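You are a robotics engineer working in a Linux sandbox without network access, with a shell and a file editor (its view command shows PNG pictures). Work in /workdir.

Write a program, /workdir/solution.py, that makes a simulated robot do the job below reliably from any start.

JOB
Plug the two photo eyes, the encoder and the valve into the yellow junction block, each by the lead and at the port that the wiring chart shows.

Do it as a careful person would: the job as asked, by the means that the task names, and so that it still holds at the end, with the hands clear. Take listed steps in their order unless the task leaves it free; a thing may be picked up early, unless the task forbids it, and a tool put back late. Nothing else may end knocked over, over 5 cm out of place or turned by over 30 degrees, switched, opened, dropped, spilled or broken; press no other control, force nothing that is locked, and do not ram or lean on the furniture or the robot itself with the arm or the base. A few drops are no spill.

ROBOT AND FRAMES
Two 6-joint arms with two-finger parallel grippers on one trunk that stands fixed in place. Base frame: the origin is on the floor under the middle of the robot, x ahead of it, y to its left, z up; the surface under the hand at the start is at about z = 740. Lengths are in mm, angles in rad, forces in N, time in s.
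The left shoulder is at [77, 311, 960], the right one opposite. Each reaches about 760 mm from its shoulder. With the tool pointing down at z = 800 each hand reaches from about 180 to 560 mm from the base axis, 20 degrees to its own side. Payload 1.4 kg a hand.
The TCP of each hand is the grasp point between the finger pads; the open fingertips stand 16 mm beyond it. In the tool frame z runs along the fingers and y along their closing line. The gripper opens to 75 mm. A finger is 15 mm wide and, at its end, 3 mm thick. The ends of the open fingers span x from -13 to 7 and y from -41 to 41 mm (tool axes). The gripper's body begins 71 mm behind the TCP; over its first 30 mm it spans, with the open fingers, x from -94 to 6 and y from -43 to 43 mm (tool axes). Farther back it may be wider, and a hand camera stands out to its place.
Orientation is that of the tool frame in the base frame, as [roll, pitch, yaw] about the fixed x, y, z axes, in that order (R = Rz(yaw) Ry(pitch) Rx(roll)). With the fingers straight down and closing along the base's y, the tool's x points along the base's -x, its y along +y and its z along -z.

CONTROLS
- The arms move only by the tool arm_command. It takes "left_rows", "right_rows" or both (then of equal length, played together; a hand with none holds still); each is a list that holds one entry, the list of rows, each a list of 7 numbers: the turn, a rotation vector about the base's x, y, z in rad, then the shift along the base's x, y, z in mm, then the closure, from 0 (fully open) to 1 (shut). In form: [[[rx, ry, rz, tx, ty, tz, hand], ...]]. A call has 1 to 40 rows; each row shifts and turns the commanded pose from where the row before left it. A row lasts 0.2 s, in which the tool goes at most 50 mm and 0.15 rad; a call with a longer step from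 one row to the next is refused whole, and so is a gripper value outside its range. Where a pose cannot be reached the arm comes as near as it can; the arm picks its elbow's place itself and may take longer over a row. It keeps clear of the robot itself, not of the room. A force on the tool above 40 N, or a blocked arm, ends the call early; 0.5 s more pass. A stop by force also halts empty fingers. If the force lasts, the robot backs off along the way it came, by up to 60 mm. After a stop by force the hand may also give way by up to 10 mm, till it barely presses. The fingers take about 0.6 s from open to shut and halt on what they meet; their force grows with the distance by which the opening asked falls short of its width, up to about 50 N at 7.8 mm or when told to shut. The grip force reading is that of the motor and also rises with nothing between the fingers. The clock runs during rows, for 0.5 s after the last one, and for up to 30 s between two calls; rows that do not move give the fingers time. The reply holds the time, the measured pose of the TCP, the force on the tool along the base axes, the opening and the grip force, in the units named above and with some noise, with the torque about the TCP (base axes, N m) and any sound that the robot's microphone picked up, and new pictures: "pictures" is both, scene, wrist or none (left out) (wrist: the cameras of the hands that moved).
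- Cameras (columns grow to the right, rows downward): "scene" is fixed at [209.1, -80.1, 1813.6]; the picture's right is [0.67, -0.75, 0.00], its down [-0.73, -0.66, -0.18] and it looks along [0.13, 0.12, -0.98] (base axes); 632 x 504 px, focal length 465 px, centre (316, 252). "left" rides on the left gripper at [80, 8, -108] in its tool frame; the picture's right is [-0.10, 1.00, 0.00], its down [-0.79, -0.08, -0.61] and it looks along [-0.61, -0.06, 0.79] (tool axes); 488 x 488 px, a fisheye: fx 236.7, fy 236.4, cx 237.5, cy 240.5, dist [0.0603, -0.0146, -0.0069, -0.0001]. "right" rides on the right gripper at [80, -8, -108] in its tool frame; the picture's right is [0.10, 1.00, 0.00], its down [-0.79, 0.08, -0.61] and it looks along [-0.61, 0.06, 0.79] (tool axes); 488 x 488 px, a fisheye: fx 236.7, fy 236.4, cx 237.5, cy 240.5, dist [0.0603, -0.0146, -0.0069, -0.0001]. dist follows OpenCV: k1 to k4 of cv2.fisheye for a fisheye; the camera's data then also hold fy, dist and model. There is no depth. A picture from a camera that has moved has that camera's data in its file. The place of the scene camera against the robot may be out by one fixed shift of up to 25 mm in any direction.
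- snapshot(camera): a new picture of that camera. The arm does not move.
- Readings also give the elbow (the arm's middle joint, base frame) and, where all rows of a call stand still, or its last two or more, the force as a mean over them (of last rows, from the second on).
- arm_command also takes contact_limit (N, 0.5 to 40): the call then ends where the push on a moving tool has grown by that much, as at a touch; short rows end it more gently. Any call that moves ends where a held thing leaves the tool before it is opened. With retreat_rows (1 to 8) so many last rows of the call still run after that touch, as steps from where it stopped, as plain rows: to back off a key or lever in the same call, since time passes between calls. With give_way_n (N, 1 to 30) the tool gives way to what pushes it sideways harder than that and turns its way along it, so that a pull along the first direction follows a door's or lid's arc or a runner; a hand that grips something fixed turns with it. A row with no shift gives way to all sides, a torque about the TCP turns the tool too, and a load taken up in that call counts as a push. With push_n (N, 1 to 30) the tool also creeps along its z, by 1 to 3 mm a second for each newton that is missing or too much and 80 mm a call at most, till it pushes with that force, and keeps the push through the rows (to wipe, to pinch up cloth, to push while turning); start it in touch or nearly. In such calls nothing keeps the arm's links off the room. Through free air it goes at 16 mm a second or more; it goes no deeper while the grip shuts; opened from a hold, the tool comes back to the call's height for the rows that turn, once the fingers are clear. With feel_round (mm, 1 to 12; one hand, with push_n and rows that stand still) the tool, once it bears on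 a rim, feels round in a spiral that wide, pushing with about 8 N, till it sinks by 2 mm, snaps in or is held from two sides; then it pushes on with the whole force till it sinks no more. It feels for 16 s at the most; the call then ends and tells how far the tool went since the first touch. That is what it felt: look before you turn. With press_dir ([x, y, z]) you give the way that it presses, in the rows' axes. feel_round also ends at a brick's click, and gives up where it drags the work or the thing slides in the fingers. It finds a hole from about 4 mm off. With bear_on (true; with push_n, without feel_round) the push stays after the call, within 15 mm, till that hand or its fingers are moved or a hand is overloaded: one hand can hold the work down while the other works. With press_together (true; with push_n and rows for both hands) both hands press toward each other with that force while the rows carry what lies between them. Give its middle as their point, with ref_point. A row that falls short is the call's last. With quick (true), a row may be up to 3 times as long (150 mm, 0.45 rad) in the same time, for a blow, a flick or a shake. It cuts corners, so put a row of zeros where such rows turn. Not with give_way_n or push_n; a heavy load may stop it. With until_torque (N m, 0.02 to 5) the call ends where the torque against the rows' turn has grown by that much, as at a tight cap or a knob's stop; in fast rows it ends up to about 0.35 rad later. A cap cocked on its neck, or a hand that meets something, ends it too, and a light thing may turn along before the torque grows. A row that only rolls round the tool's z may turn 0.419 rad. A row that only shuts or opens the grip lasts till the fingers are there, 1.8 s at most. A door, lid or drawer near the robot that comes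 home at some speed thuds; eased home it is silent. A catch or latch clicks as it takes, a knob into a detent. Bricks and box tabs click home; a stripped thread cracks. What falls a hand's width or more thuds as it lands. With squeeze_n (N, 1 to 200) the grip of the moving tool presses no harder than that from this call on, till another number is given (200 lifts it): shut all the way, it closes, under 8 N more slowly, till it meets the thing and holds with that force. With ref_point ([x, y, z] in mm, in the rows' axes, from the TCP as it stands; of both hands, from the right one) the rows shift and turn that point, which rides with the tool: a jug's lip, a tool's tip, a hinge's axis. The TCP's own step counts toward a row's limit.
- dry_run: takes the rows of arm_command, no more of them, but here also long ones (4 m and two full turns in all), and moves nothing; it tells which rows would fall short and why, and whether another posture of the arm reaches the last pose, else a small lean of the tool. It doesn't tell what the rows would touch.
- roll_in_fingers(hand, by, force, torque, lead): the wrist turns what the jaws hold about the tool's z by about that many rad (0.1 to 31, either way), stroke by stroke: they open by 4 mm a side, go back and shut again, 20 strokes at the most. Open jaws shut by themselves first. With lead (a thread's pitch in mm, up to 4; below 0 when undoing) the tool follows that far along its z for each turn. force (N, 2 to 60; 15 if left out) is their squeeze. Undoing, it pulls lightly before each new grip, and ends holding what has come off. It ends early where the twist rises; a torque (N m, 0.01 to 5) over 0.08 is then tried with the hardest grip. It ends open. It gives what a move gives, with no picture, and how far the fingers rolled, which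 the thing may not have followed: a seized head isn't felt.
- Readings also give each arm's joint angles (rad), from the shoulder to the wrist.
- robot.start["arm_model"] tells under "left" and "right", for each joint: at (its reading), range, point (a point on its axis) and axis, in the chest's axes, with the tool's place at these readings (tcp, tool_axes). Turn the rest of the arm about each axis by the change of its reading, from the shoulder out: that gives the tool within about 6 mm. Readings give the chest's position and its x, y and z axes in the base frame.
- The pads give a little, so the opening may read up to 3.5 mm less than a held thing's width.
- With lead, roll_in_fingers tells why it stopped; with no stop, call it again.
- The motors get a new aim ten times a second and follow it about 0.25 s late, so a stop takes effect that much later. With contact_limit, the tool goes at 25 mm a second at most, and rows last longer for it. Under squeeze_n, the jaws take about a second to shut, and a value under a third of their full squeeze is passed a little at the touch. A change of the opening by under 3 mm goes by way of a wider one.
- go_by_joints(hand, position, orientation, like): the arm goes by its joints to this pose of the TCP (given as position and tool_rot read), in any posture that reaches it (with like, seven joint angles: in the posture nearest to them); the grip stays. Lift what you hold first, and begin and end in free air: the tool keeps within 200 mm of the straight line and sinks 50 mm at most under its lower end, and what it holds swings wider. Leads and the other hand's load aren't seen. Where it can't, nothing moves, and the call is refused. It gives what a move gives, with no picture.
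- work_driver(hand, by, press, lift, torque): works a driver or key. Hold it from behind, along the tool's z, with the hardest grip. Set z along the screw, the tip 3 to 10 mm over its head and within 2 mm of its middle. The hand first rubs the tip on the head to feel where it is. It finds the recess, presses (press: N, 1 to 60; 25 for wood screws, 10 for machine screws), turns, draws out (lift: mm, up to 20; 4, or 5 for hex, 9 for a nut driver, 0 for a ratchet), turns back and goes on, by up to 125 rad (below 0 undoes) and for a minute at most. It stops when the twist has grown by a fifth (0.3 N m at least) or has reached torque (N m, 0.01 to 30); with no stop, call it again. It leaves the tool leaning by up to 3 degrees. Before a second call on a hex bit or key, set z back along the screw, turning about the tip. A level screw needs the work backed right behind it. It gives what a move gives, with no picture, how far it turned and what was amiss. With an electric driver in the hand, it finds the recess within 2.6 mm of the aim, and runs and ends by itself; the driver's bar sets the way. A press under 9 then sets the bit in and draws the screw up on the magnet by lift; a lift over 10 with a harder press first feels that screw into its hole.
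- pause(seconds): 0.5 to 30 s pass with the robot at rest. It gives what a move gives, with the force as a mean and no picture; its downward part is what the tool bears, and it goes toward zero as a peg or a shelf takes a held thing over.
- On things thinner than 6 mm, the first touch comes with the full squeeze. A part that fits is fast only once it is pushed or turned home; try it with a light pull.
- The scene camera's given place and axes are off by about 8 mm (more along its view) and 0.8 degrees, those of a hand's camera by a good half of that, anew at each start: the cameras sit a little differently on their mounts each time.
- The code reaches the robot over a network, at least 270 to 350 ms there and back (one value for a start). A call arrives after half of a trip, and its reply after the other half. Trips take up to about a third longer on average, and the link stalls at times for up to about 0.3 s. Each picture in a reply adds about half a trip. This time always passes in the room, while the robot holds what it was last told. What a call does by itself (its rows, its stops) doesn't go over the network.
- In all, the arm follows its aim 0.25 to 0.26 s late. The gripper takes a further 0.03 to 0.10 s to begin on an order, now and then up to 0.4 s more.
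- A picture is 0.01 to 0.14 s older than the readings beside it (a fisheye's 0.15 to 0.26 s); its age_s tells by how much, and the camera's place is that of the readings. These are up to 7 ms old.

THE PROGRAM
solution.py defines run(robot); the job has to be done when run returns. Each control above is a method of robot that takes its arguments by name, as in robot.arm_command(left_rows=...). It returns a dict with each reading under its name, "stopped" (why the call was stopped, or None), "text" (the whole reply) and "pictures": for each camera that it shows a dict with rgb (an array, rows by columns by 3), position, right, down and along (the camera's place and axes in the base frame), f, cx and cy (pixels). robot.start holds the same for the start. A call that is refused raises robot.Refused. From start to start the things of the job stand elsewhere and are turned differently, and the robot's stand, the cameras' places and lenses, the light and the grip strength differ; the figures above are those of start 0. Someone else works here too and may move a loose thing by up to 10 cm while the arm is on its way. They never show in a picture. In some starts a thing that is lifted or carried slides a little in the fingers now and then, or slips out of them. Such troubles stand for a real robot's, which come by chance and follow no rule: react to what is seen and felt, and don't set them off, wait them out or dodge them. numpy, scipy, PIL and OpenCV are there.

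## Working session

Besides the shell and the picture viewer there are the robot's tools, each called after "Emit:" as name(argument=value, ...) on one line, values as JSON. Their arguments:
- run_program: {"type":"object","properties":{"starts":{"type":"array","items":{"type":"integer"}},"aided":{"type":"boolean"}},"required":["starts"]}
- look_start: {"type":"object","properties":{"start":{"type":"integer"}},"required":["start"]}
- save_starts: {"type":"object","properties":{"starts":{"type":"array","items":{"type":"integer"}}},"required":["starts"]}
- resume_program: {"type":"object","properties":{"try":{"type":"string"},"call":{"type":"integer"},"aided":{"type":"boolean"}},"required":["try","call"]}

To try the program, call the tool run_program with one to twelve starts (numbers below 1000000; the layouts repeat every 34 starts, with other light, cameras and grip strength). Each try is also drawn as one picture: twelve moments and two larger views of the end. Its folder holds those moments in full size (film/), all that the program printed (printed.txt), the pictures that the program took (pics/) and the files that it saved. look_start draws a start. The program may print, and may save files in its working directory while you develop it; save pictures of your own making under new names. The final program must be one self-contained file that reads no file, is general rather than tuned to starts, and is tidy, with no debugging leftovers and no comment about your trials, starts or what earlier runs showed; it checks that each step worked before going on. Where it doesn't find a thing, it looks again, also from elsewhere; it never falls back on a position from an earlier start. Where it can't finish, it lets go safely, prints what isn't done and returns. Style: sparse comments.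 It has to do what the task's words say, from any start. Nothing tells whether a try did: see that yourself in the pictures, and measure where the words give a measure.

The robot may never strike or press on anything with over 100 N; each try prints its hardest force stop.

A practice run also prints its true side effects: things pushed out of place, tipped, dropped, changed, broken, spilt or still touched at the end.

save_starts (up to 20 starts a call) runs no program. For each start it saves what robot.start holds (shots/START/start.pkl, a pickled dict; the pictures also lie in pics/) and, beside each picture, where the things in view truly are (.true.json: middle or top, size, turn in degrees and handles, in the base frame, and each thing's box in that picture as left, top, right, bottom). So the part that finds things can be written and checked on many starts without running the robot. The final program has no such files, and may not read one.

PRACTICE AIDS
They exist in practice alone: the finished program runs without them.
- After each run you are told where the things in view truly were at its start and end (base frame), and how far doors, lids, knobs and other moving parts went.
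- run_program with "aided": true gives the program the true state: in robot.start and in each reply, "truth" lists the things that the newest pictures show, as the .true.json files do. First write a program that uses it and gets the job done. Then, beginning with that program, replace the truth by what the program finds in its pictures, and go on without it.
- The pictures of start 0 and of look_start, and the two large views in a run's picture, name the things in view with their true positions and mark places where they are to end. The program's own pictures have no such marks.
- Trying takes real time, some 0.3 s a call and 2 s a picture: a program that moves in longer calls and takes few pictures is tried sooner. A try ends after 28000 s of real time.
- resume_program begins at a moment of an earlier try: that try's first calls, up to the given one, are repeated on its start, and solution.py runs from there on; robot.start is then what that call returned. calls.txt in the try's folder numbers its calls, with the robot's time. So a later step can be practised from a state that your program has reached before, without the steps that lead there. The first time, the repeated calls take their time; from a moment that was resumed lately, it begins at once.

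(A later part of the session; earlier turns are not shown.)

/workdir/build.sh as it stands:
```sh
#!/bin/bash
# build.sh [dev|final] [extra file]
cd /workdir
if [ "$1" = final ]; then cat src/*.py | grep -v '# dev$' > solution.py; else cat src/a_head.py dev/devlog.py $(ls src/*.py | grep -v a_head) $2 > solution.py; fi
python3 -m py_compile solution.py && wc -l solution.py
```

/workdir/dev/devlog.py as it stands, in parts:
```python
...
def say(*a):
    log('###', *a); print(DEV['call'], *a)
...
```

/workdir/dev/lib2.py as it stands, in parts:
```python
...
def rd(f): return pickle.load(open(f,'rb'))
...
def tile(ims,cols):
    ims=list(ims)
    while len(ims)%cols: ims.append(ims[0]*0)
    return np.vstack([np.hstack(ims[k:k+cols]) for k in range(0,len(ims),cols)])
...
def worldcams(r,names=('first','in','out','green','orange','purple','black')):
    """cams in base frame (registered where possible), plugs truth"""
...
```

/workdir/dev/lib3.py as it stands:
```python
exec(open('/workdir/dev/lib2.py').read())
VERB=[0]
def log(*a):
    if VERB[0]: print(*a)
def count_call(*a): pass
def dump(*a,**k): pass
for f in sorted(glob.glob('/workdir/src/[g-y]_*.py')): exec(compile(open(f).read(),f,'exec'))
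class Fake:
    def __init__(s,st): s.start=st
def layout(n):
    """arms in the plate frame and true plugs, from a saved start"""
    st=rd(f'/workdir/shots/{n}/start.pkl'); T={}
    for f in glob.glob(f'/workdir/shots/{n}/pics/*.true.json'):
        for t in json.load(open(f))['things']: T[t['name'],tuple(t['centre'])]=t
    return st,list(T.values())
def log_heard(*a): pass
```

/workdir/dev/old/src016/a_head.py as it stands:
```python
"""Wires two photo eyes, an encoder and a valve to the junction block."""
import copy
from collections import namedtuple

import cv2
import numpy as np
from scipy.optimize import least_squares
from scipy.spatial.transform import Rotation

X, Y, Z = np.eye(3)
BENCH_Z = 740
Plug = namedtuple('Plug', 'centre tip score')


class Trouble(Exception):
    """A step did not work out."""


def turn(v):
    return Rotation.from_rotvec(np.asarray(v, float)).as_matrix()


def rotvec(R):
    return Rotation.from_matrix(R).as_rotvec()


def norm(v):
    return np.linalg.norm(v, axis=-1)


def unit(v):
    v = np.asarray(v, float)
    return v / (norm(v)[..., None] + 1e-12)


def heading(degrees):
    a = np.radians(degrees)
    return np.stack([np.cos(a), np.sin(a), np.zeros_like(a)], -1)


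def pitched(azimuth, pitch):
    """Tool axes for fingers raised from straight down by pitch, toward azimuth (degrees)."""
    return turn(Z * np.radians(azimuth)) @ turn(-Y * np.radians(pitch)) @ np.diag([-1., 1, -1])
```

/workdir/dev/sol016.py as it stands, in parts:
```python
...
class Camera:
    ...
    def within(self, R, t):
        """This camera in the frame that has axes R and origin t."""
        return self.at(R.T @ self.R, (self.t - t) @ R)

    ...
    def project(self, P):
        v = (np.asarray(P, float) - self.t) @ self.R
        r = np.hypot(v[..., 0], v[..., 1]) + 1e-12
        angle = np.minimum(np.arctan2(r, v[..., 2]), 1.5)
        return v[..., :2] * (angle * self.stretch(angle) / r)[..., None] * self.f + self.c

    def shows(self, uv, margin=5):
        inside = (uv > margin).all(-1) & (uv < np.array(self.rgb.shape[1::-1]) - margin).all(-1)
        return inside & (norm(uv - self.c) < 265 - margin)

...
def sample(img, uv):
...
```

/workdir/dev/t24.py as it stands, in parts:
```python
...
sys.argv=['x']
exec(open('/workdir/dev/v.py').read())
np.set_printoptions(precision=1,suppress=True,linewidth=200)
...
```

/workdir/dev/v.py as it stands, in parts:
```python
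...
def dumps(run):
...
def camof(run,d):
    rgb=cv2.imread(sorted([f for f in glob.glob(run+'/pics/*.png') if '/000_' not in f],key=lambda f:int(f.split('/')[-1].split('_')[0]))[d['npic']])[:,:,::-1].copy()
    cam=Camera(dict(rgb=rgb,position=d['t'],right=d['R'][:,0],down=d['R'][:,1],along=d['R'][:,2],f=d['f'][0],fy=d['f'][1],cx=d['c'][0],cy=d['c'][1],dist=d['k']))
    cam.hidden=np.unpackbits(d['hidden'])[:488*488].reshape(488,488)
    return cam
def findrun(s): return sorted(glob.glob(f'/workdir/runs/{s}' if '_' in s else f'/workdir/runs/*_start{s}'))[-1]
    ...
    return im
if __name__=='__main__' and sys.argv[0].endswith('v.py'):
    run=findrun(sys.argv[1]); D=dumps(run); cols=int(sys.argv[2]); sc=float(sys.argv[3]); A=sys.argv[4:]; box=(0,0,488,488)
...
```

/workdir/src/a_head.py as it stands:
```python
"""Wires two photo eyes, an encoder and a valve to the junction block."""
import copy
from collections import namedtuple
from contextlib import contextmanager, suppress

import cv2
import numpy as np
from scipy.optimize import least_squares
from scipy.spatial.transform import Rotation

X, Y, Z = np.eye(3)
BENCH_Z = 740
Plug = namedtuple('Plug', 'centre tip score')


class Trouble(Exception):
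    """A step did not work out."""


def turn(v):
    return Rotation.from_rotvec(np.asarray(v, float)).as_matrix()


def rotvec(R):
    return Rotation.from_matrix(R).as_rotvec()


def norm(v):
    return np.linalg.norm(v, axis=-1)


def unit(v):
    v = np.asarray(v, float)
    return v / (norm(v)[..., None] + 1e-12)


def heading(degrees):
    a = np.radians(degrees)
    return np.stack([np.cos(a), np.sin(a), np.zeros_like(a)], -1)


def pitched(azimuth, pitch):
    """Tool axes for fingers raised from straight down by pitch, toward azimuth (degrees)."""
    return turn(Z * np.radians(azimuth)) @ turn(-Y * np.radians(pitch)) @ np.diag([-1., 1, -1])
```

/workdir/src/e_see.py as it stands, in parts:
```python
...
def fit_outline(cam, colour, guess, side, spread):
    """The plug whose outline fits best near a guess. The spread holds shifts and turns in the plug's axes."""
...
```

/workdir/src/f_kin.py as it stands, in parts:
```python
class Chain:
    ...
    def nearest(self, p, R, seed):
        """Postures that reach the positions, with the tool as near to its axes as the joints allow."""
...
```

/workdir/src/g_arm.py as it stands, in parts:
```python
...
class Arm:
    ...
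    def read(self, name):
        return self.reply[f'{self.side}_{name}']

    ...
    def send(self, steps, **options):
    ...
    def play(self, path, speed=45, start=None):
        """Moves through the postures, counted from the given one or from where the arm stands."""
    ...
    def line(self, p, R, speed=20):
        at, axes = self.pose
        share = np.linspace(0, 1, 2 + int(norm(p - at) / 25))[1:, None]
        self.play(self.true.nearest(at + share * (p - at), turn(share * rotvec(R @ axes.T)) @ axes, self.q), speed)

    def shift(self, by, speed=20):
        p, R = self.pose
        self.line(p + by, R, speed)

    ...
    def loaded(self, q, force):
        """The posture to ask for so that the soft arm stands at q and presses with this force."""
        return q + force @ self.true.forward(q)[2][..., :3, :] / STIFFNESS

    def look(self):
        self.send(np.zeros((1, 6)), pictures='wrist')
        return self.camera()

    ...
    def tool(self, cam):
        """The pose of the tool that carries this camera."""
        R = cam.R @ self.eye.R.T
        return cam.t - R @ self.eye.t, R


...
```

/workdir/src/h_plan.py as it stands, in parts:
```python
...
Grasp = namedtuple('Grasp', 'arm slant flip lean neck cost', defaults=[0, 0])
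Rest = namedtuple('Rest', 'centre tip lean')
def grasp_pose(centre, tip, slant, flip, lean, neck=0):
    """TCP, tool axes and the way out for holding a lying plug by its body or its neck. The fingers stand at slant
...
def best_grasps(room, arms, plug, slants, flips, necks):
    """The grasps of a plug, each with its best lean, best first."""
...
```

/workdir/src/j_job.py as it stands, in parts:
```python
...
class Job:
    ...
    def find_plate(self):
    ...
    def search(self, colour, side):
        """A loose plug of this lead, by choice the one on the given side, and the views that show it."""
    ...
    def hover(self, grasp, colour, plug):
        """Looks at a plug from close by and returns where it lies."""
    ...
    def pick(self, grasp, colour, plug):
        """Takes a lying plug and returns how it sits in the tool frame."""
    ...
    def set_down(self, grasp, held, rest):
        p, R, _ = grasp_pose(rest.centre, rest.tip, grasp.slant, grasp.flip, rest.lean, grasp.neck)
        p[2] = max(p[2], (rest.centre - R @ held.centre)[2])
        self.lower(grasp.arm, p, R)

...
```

```bash
cd /workdir && cat > dev/x_g.py <<'E'


def run(robot):
    job = Job(robot)
    job.find_plate()
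    colour = 'green'
    plug, cams = job.search(colour, 1)
    arm = job.arms[0]
    grasp = best_grasps(job.room, [arm], plug, [102], [1], [0])[0]
    plug = job.hover(grasp, colour, plug)
    held = job.pick(grasp, colour, plug)
    rest = Rest(np.array([100, 300, 7.]), heading(85.), -10)
    def slant_of(h): return np.degrees(np.arccos(h.tip[2]))
    now = 102
    for squeeze, to, press in ((2, 63, 3), (2, 102, 3), (1, 63, 3), (1, 88, 3), (1, 63, 6), (1, 102, 3), (4, 63, 6), (1, 102, 3), (1, 55, 3)):
        grasp = Grasp(arm, slant_of(held), 1, rest.lean)
        job.set_down(grasp, held, rest)
        arm.send(np.zeros((4, 6)), squeeze_n=squeeze)
        w, f = arm.read('grip_width'), arm.read('gripper_force')
        p, R = arm.pose
        plug = Plug((p + R @ held.centre) * [1, 1, 0] + 7 * Z, unit(R @ held.tip * [1, 1, 0]), 1)
        p, R, _ = grasp_pose(plug.centre, plug.tip, np.linspace(grasp.slant, to, 7), 1, np.full(7, rest.lean))
        q = arm.true.nearest(p - Z, R, arm.q)
        ql = arm.loaded(q, -press * Z)
        arm.play(ql, 15)
        force = arm.read('force')
        dump('near', arm, arm.look())
        arm.send(np.zeros((4, 6)), squeeze_n=200)
        arm.play([q[-1]], 5, ql[-1])
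        arm.shift(35 * Z, 10)
        guess = grasp_pose(np.zeros(3), X, to, 1, 0)
        cam = arm.look(); pp, RR = arm.tool(cam); cam = cam.within(RR, pp)
        before = held
        held = fit_outline(cam, colour, Plug(-guess[0] @ guess[1], X @ guess[1], 1), Y, (4, 1.5, 7, .04, .2, .001))
        dump('held', arm, cam, colour=colour, plugs=[held])
        T = [t['tilt'] for t in arm.reply['truth'] if t['name'] == 'green plug' and t['centre'][1] > 0]
        say(squeeze, press, 'to', to, 'got %.0f' % slant_of(held), (held.centre + guess[0] @ guess[1]).round(1), '%.2f' % held.score, T, w, f, force)
E
./build.sh dev dev/x_g.py
```

```text
1397 solution.py
```

Emit:
run_program(starts=[0,63], aided=true)

```text
start 0: the program ran to its end; ended at 261 s after 134 calls; force stops 0; side effects: test green lead a is still touched; picture: runs/022_start0/film.png
truly, at the start (base frame, mm): orange lead middle [632.0, -25.0, 744.0]; orange plug middle [644.0, 232.0, 747.0], turned 173.0 degrees; orange plug middle [628.0, -282.0, 747.0], turned -1.0 degrees; green lead middle [550.0, -54.0, 743.0]; green plug middle [556.0, 206.0, 747.0], turned -1.0 degrees; green plug middle [543.0, -313.0, 747.0], turned 178.0 degrees; purple lead middle [678.0, 94.0, 743.0]; purple plug middle [695.0, 353.0, 747.0], turned 176.0 degrees; purple plug middle [662.0, -165.0, 747.0], turned -3.0 degrees; black lead middle [620.0, 56.0, 744.0]; black plug middle [630.0, 314.0, 746.0], turned -5.0 degrees; black plug middle [611.0, -203.0, 747.0], turned -180.0 degrees
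truly, at the end (base frame, mm): orange lead middle [632.0, -25.0, 744.0]; orange plug middle [644.0, 232.0, 747.0], turned 173.0 degrees; orange plug middle [628.0, -282.0, 747.0], turned -1.0 degrees; green lead middle [535.0, 52.0, 745.0]; green plug middle [538.0, 306.0, 781.0], turned 115.0 degrees; green plug middle [545.0, -208.0, 747.0], turned 3.0 degrees; purple lead middle [678.0, 94.0, 743.0]; purple plug middle [695.0, 353.0, 747.0], turned 176.0 degrees; purple plug middle [662.0, -165.0, 747.0], turned -3.0 degrees; black lead middle [620.0, 56.0, 744.0]; black plug middle [630.0, 314.0, 746.0], turned -5.0 degrees; black plug middle [611.0, -203.0, 747.0], turned -180.0 degrees; wiring chart middle [846.0, -16.0, 873.0], turned -94.0 degrees
46 2 3 to 63 got 63 [ 5.1 -0.2  3.4] 0.78 [93] 13.3 6.0 [-4.0, -4.5, 9.7]
57 2 3 to 102 got 94 [ 4.3 -0.4  0.1] 0.64 [82] 12.9 6.2 [-2.8, -0.8, 7.1]
68 1 3 to 63 got 79 [ 5.  -0.3  0.9] 0.72 [108] 12.7 4.9 [-1.7, -5.1, 10.5]
79 1 3 to 88 got 81 [ 4.9 -0.3  1.5] 0.70 [85] 12.5 5.1 [0.1, -3.1, 11.0]
90 1 6 to 63 got 80 [ 5.2 -0.2 -0. ] 0.81 [109] 12.8 4.8 [-3.7, -5.9, 17.8]
101 1 3 to 102 got 92 [ 4.8 -0.3 -1. ] 0.66 [79] 12.8 5.1 [-3.4, -1.5, 8.7]
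112 4 6 to 63 got 81 [ 3.6 -0.3  1.7] 0.72 [112] 12.5 6.1 [-3.9, -6.1, 13.6]
123 1 3 to 102 got 90 [ 4.4 -0.4 -0.8] 0.68 [79] 12.8 5.4 [-3.7, -0.9, 8.0]
134 1 3 to 55 got 76 [ 4.4 -0.3  0.4] 0.75 [114] 12.8 4.6 [-2.2, -0.9, 17.7]

start 63: the program ran to its end; ended at 274 s after 134 calls; force stops 0; side effects: test green lead a is still touched; picture: runs/022_start63/film.png
truly, at the start (base frame, mm): orange lead middle [693.0, -21.0, 745.0]; orange plug middle [693.0, 238.0, 747.0], turned 171.0 degrees; orange plug middle [709.0, -279.0, 746.0], turned -3.0 degrees; green lead middle [593.0, 27.0, 743.0]; green plug middle [587.0, 286.0, 747.0], turned -179.0 degrees; green plug middle [600.0, -233.0, 747.0], turned -179.0 degrees; purple lead middle [705.0, -111.0, 743.0]; purple plug middle [754.0, 142.0, 747.0], turned 170.0 degrees; purple plug middle [646.0, -361.0, 747.0], turned -13.0 degrees; black lead middle [655.0, 37.0, 743.0]; black plug middle [651.0, 297.0, 747.0], turned 179.0 degrees; black plug middle [658.0, -222.0, 747.0], turned -180.0 degrees
truly, at the end (base frame, mm): orange lead middle [693.0, -21.0, 745.0]; orange plug middle [693.0, 238.0, 747.0], turned 171.0 degrees; orange plug middle [709.0, -279.0, 746.0], turned -3.0 degrees; green lead middle [586.0, 48.0, 746.0]; green plug middle [589.0, 303.0, 779.0], turned 31.0 degrees; green plug middle [597.0, -212.0, 747.0], turned -178.0 degrees; purple lead middle [705.0, -111.0, 743.0]; purple plug middle [754.0, 142.0, 747.0], turned 170.0 degrees; purple plug middle [646.0, -361.0, 747.0], turned -13.0 degrees; black lead middle [655.0, 37.0, 743.0]; black plug middle [651.0, 297.0, 747.0], turned 179.0 degrees; black plug middle [658.0, -222.0, 747.0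], turned -180.0 degrees
46 2 3 to 63 got 73 [ 4.3 -0.   2. ] 0.77 [102] 13.2 6.5 [-2.2, -4.3, 10.2]
57 2 3 to 102 got 92 [ 3.3 -0.1 -0.4] 0.74 [81] 12.7 6.4 [-1.7, -0.6, 7.4]
68 1 3 to 63 got 83 [ 2.2 -0.2  2.4] 0.71 [113] 12.9 5.9 [-2.0, -3.9, 9.2]
79 1 3 to 88 got 85 [ 3.6 -0.1  1.5] 0.75 [88] 12.7 5.5 [2.4, -0.5, 7.4]
90 1 6 to 63 got 83 [ 2.2 -0.2  2.6] 0.66 [113] 12.7 6.3 [-2.0, -3.3, 12.6]
101 1 3 to 102 got 91 [ 3.6 -0.2 -0.7] 0.73 [80] 12.8 6.0 [-2.6, -0.5, 5.4]
112 4 6 to 63 got 86 [ 1.7 -0.2  2.3] 0.67 [115] 12.6 7.9 [-4.6, -3.5, 14.3]
123 1 3 to 102 got 91 [ 3.4 -0.1 -0.5] 0.73 [80] 12.7 5.9 [-3.8, 0.3, 7.2]
134 1 3 to 55 got 77 [ 2.1 -0.1  2.3] 0.68 [114] 13.1 6.4 [0.2, -1.8, 14.1]
```

```bash
cd /workdir && cat > dev/t25.py <<'E'
exec(open('/workdir/dev/lib3.py').read())
for n in range(34):
    if n==21: continue
    st,T=layout(n)
    P={}
    for t in T:
        if t['name'].endswith('plug'): P.setdefault(t['name'][:3],{})[round(t['centre'][1])]=np.array(t['centre'])
    px=[t['centre'] for t in T if 'block' in t['name'] or 'plate' in t['name']]
    L=[]
    for c,v in P.items():
        a,b=v[max(v)],v[min(v)]
        L.append((a[0]+(b[0]-a[0])*a[1]/(a[1]-b[1]),c,a,b))
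    L.sort(key=lambda l:l[0])
    print(n,' '.join('%s %3.0f(%3.0f,%3.0f|%3.0f,%4.0f)'%(c[0],x,*a[:2],*b[:2]) for x,c,a,b in L))
E
OMP_NUM_THREADS=1 python3 dev/t25.py
```

```text
0 g 551(556,206|543,-313) b 618(630,314|611,-203) o 637(644,232|628,-282) p 673(695,353|662,-165)
1 g 545(547,232|543,-288) b 582(590,326|578,-194) o 639(632,290|644,-229) p 697(664,203|748,-310)
2 g 564(569,122|548,-394) b 574(582,275|566,-243) o 628(621,344|631,-176) p 660(654,127|677,-392)
3 g 553(532,190|589,-323) b 555(585,304|535,-205) o 648(643,377|650,-143) p 681(677,261|684,-258)
4 g 602(588, 89|669,-416) o 667(619,289|703,-220) b 674(703,204|630,-310) p 738(736,100|749,-420)
5 g 599(593,216|607,-303) b 648(682,366|634,-151) o 659(619,281|692,-227) p 744(725,265|762,-253)
6 g 619(592,156|681,-351) b 651(663,122|614,-386) o 692(691,260|692,-259) p 727(729, 50|709,-469)
7 b 535(583,330|513,-156) g 596(612,179|566,-339) o 638(637,290|639,-229) p 678(693,164|645,-353)
8 g 538(542,261|534,-258) b 579(573,262|585,-257) o 645(633,156|673,-360) p 689(673,237|707,-281)
9 g 609(599,237|620,-282) b 642(644,320|640,-198) o 663(661,250|666,-267) p 669(596,335|705,-166)
10 g 534(538,231|529,-289) b 578(572,277|583,-242) o 628(678,357|606,-156) p 638(603,355|653,-152)
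11 g 497(506,223|486,-296) o 583(578,304|586,-215) b 589(614,180|544,-323) p 633(633, 24|627,-496)
12 g 438(437,202|440,-317) b 486(472,135|527,-382) o 511(486,305|529,-213) p 592(566,200|633,-311)
13 g 443(447,226|437,-294) b 493(491,239|496,-280) o 518(526,309|512,-211) p 588(558,170|649,-342)
14 g 503(510,158|488,-361) b 532(518,110|583,-405) o 537(554,303|525,-208) p 617(642,212|581,-304)
15 g 560(543,178|591,-332) b 572(551,288|588,-227) o 629(636,282|623,-237) p 665(702,362|649,-155)
16 g 589(586,264|592,-255) b 654(663,231|642,-287) o 654(601,342|680,-170) p 742(770,338|727,-180)
17 g 537(532,247|543,-273) b 583(572,218|598,-300) o 622(600,348|633,-172) p 639(664,123|559,-385)
18 g 559(593,348|543,-169) b 581(598,205|556,-312) o 642(630,351|648,-168) p 681(655,155|741,-357)
19 g 597(606,214|584,-305) o 646(672,331|631,-183) b 669(646,229|699,-288) p 730(705,227|761,-290)
20 g 540(543,316|538,-204) b 589(572,227|611,-291) o 616(597,355|625,-164) p 669(661,120|696,-399)
22 g 603(596,254|610,-265) b 634(638,333|632,-187) p 741(726,335|749,-178) o 743(788,212|680,-293)
23 g 540(533,249|547,-270) b 593(587,288|597,-228) o 607(557,366|627,-146) p 717(778,281|668,-222)
24 g 553(554,272|553,-247) b 610(587,268|631,-251) o 623(659,340|606,-156) p 683(682,191|686,-329)
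25 g 569(592,248|546,-252) b 584(589,342|582,-178) o 605(530,378|630,-126) p 635(668,187|579,-325)
26 g 537(544,283|531,-236) o 567(567,348|567,-171) b 594(597,273|591,-247) p 691(659,196|743,-315)
27 g 546(535,244|559,-275) b 598(664,326|561,-183) o 599(530,347|631,-164) p 655(666,153|628,-365)
28 g 444(457,296|434,-219) b 455(441,220|473,-293) o 530(534,169|521,-350) p 586(590, 84|568,-435)
29 g 594(587,286|600,-233) b 655(651,297|658,-222) o 700(693,238|709,-279) p 724(754,142|646,-361)
30 g 545(541,159|553,-360) o 603(570,248|637,-253) p 606(611, 72|578,-437) b 631(638,235|622,-279)
31 g 599(593,275|605,-244) b 639(633,268|645,-248) o 666(641,400|673,-116) p 712(720,226|702,-293)
32 g 542(548,230|534,-289) b 609(583,202|648,-300) p 630(659,139|552,-367) o 637(623,272|648,-229)
33 g 588(580,263|595,-256) b 617(627,361|613,-158) o 675(628,439|683, -78) p 729(743,300|719,-219)
```

```bash
cd /workdir && cat > dev/top.py <<'E'
"""top.py RUN call ... -> view/a.png: views unwarped onto the bench plane (plate frame)"""
exec(open('/workdir/dev/v.py').read().split("if __name__")[0])
def top(cam,z=3,xr=(-220,420),yr=(-760,760),step=1.25):
    x,y=np.meshgrid(np.arange(xr[1],xr[0],-step),np.arange(yr[1],yr[0],-step),indexing='ij')
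    P=np.stack([x,y,np.full_like(x,z)],-1); uv=cam.project(P)
    im=sample(cam.image,uv); im[~cam.shows(uv)]=0
    im=gam(im.astype(np.uint8)).copy()
    for yy in range(-700,701,100):
        if yr[0]<yy<yr[1]:
            u=int((yr[1]-yy)/step); cv2.line(im,(u,0),(u,6),(255,0,0)); cv2.putText(im,str(yy),(u-14,18),0,.35,(255,0,0),1)
    for xx in range(-200,401,100):
        if xr[0]<xx<xr[1]:
            v=int((xr[1]-xx)/step); cv2.line(im,(0,v),(6,v),(255,0,0)); cv2.putText(im,str(xx),(8,v+4),0,.35,(255,0,0),1)
    return im
if sys.argv[0].endswith('top.py'):
    ims=[]
    for a in sys.argv[1:]:
        if not a.isdigit() or not ims and 'run' not in dir(): run=findrun(a.strip('/')); D=dumps(run); continue
        d=min([d for d in D if d['tag'] in('view','reg')][::-1],key=lambda d:abs(d['call']-int(a)))
        ims.append(top(camof(run,d),step=2.4)); cv2.putText(ims[-1],str(d['call']),(300,260),0,.5,(255,255,0),1)
    wr('a',tile(ims,2))
E
OMP_NUM_THREADS=1 python3 dev/top.py 021_start0 16 74 021_start63 16 74
```

```text
(no output)
```

View /workdir/view/a.png

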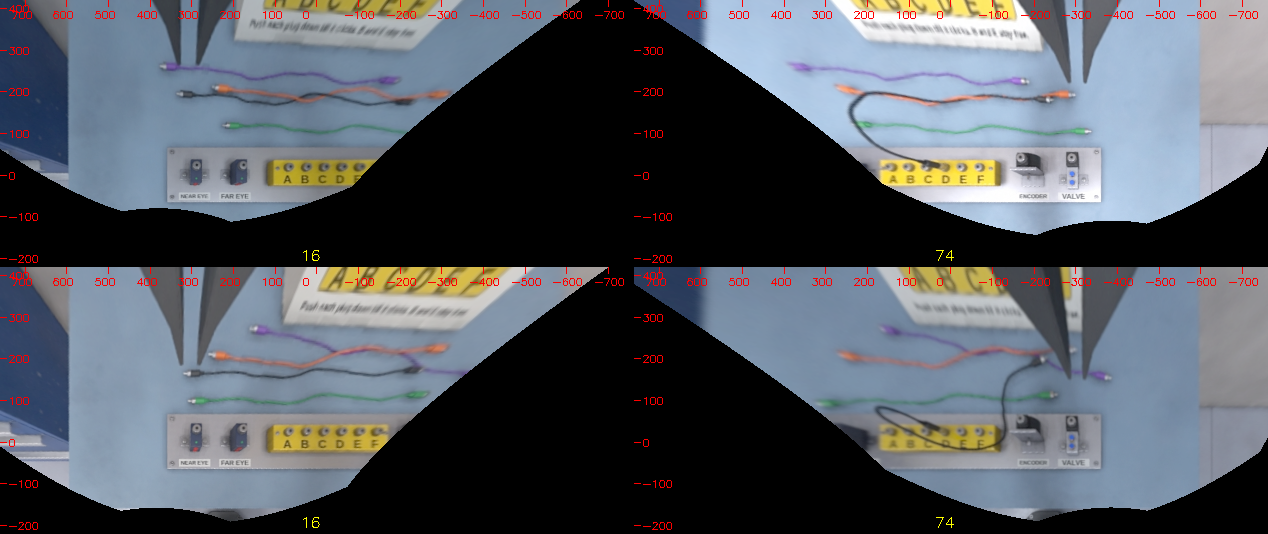

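```bash
cd /workdir && ls runs/013_start38 | head -30 | tr '\n' ' '; cat dev/lib2.py | head -40; cat > dev/t26.py <<'E'
exec(open('/workdir/dev/top.py').read().split("if sys.argv[0]")[0])
R={**rd('/workdir/dev/reg0.pkl'),**rd('/workdir/dev/reg1.pkl')}
print(list(R.items())[:2], len(R))
E
OMP_NUM_THREADS=1 python3 dev/t26.py | cut -c1-900
```

```text
calls.txt film film.png l_black.pkl l_first.pkl l_green.pkl l_in.pkl l_orange.pkl l_out.pkl l_purple.pkl l_w0.pkl l_w26.pkl pics printed.txt r_black.pkl r_first.pkl r_green.pkl r_in.pkl r_orange.pkl r_out.pkl r_purple.pkl r_w0.pkl r_w26.pkl solution.py start.pkl truth.pkl import pickle,glob,time,sys,os,json
for f in sorted(glob.glob('/workdir/src/[a-f]_*.py')): exec(compile(open(f).read(),f,'exec'))
np.set_printoptions(precision=2,suppress=True,linewidth=200)
def rd(f): return pickle.load(open(f,'rb'))
def ld(f): return Camera(list(rd(f)['pictures'].values())[0])
def wr(n,im): cv2.imwrite('/workdir/view/'+n+'.png',np.ascontiguousarray(im[:,:,::-1]))
def gam(im,g=.7): return (255*(np.clip(im,0,255)/255.)**g).astype(np.uint8)
def tile(ims,cols):
    ims=list(ims)
    while len(ims)%cols: ims.append(ims[0]*0)
    return np.vstack([np.hstack(ims[k:k+cols]) for k in range(0,len(ims),cols)])
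def toolof(r,side):
    l=r.get('last',r); return Rotation.from_euler('xyz',l[side+'_tool_rot']).as_matrix(),np.array(l[side+'_position'])
def incam(f):
    r=rd(f); side=list(r['pictures'])[0]; return Camera(r['pictures'][side]).within(*toolof(r,side)),r['last'][side+'_grip_width']
RUNS=sorted(glob.glob('/workdir/runs/013_start*'))
def zoom(im,x0,y0,x1,y1,s): return cv2.resize(im[y0:y1,x0:x1],None,fx=s,fy=s,interpolation=cv2.INTER_CUBIC)
def worldcams(r,names=('first','in','out','green','orange','purple','black')):
    """cams in base frame (registered where possible), plugs truth"""
    reg={**rd('/workdir/dev/reg0.pkl'),**rd('/workdir/dev/reg1.pkl')}; x=rd('/workdir/dev/sol.pkl')[r]; st=rd(r+'/start.pkl')
    Rp=turn(Z*x[2]); o=np.array([x[0],x[1],740.]); out={}
    for k,(s,side) in enumerate((('l','left'),('r','right'))):
        K=Chain(st,side)
        for n in names:
            d=reg[r,s,n]; cam=ld(f'{r}/{s}_{n}.pkl'); cam.hidden=hand_mask(cam.at(d['mR'],d['mt']),d['last'][side+'_grip_width'])
            if d['share']>.45: cam=cam.at(Rp@d['R'],o+Rp@d['t'])
            else:
                p,R=K.forward(np.array(d['last'][side+'_joint angles'])[K.real]+x[3+6*k:9+6*k])[:2]; cam=cam.at(R@d['mR'],p+R@d['mt']-Z*x[15])
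            out[s,n]=cam
    T=rd(r+'/truth.pkl'); P=[]
    for col in ('green','orange','purple','black'):
        E=np.array([t for t in T if t['name']==col+' lead'][0]['corners']); seen=[]
        for t in T:
            c=np.array(t['centre'])
            if t['name']==col+' plug' and all(norm(c-u)>20 for u in seen): seen.append(c); P.append((col,c,unit((c-E[norm(E-c).argmin()])*[1,1,0])))
    return out,P,(Rp,o)
[(('/workdir/runs/013_start38', 'l', 'first'), {'R': array([[ 0.05,  0.66,  0.75],
       [ 1.  , -0.05, -0.02],
       [ 0.02,  0.75, -0.66]]), 't': array([-162.97,  290.16,  353.38]), 'share': np.float64(0.7641537671205464), 'mR': array([[-0.1 , -0.79, -0.61],
       [ 1.  , -0.08, -0.06],
       [ 0.  , -0.61,  0.79]]), 'mt': array([  82.8,    5.4, -119.7]), 'last': {'stopped': None, 'time_s': 2.5, 'left_position': [430.0, 190.8, 989.0], 'left_tool_rot': [-3.138, 0.176, 3.136], 'left_force': [-1.5, 0.3, 0.0], 'left_mean force': [-2.63, 0.34, -0.77], 'left_wrist_torque': [-0.03, -0.03, -0.04], 'left_grip_width': 75.0, 'left_gripper_force': 0.0, 'left_joint angles': [0.276, 0.459, 0.0, 1.206, 1.306, 1.614, 0.265], 'left_elbow': [193.4, 264.9, 1197.9], 'right_position': [232.8, -494.7, 974.4], 'right_tool_rot': [-3.131, -0.002, 3.138], 'right_force': [-0.2, -0.4, 0.7], 'right_mean force': [0.41, -0.04, 0.01], 'right_wrist_torque': [-0.05, 0.02, 0.01], 'right_grip_width': 75.0, 'right_gripper_force': 0.0, 'right_joint angles': [-0.726, 0.07, 0.0, 1.777, 1.292, 1.58, -0.723], 'right_elbow': [87.2, -326.9, 1221.8], "left joints allow a turn about the tool's z of": [2.443, -1.74
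       [ 1.  , -0.05, -0.01],
       [ 0.05,  0.94, -0.33]]), 't': array([-83.13, 185.95, 316.24]), 'share': np.float64(0.8296804310157668), 'mR': array([[-0.1 , -0.79, -0.61],
       [ 1.  , -0.08, -0.06],
       [ 0.  , -0.61,  0.79]]), 'mt': array([  82.8,    5.4, -119.7]), 'last': {'stopped': None, 'time_s': 9.8, 'left_position': [542.1, 91.0, 997.6], 'left_tool_rot': [3.14, 0.558, -3.14], 'left_force': [-2.2, 1.0, -1.4], 'left_mean force': [-3.07, 0.93, -1.53], 'left_wrist_torque': [0.0, -0.01, 0.03], 'left_grip_width': 0.2, 'left_gripper_force': 46.1, 'left_joint angles': [0.452, 0.763, 0.0, 0.742, 1.124, 1.808, 0.393], 'left_elbow': [240.0, 210.9, 1150.8], 'right_position': [232.9, -494.6, 974.4], 'right_tool_rot': [-3.131, -0.002, 3.138], 'right_force': [0.1, 0.6, 0.4], 'right_mean force': [-0.17, -0.26, -0.04], 'right_wrist_torque': [0.01, -0.05, 0.01], 'right_grip_width': 75.0, 'right_gripper_force': 0.1, 'right_joint angles': [-0.726, 0.07, 0.0, 1.777, 1.292, 1.58, -0.723], 'right_elbow': [87.2, -326.9, 1221.8], "left joints allow a turn about the tool's z of": [2.443, -1.571], '
```

```bash
cd /workdir && cat > dev/t26.py <<'E'
exec(open('/workdir/dev/top.py').read().split("if sys.argv[0]")[0])
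ims=[]
for r in RUNS:
    C,P,(Rp,o)=worldcams(r)
    cams=[c.within(Rp,o) for c in C.values()]
    step=.72
    x,y=np.meshgrid(np.arange(290,80,-step*1.25),np.arange(420,-420,-step*1.9),indexing='ij'); Pt=np.stack([x,y,np.full_like(x,3)],-1)
    best=np.full(x.shape,1e9); im=np.zeros(x.shape+(3,),np.float32)
    for c in cams:
        uv=c.project(Pt); d=norm(Pt-c.t)**2/c.t[2]; ok=c.shows(uv)&(sample(cv2.dilate(c.hidden,np.ones((9,9))),uv)==0)&(d<best)
        im[ok]=sample(c.image,uv)[ok]; best[ok]=d[ok]
    im=gam(im).copy(); cv2.putText(im,str(int(r[-2:])%34),(2,14),0,.5,(255,0,0),1); ims.append(im)
wr('a',tile(ims,2))
E
OMP_NUM_THREADS=1 python3 dev/t26.py
```

```text
(no output)
```

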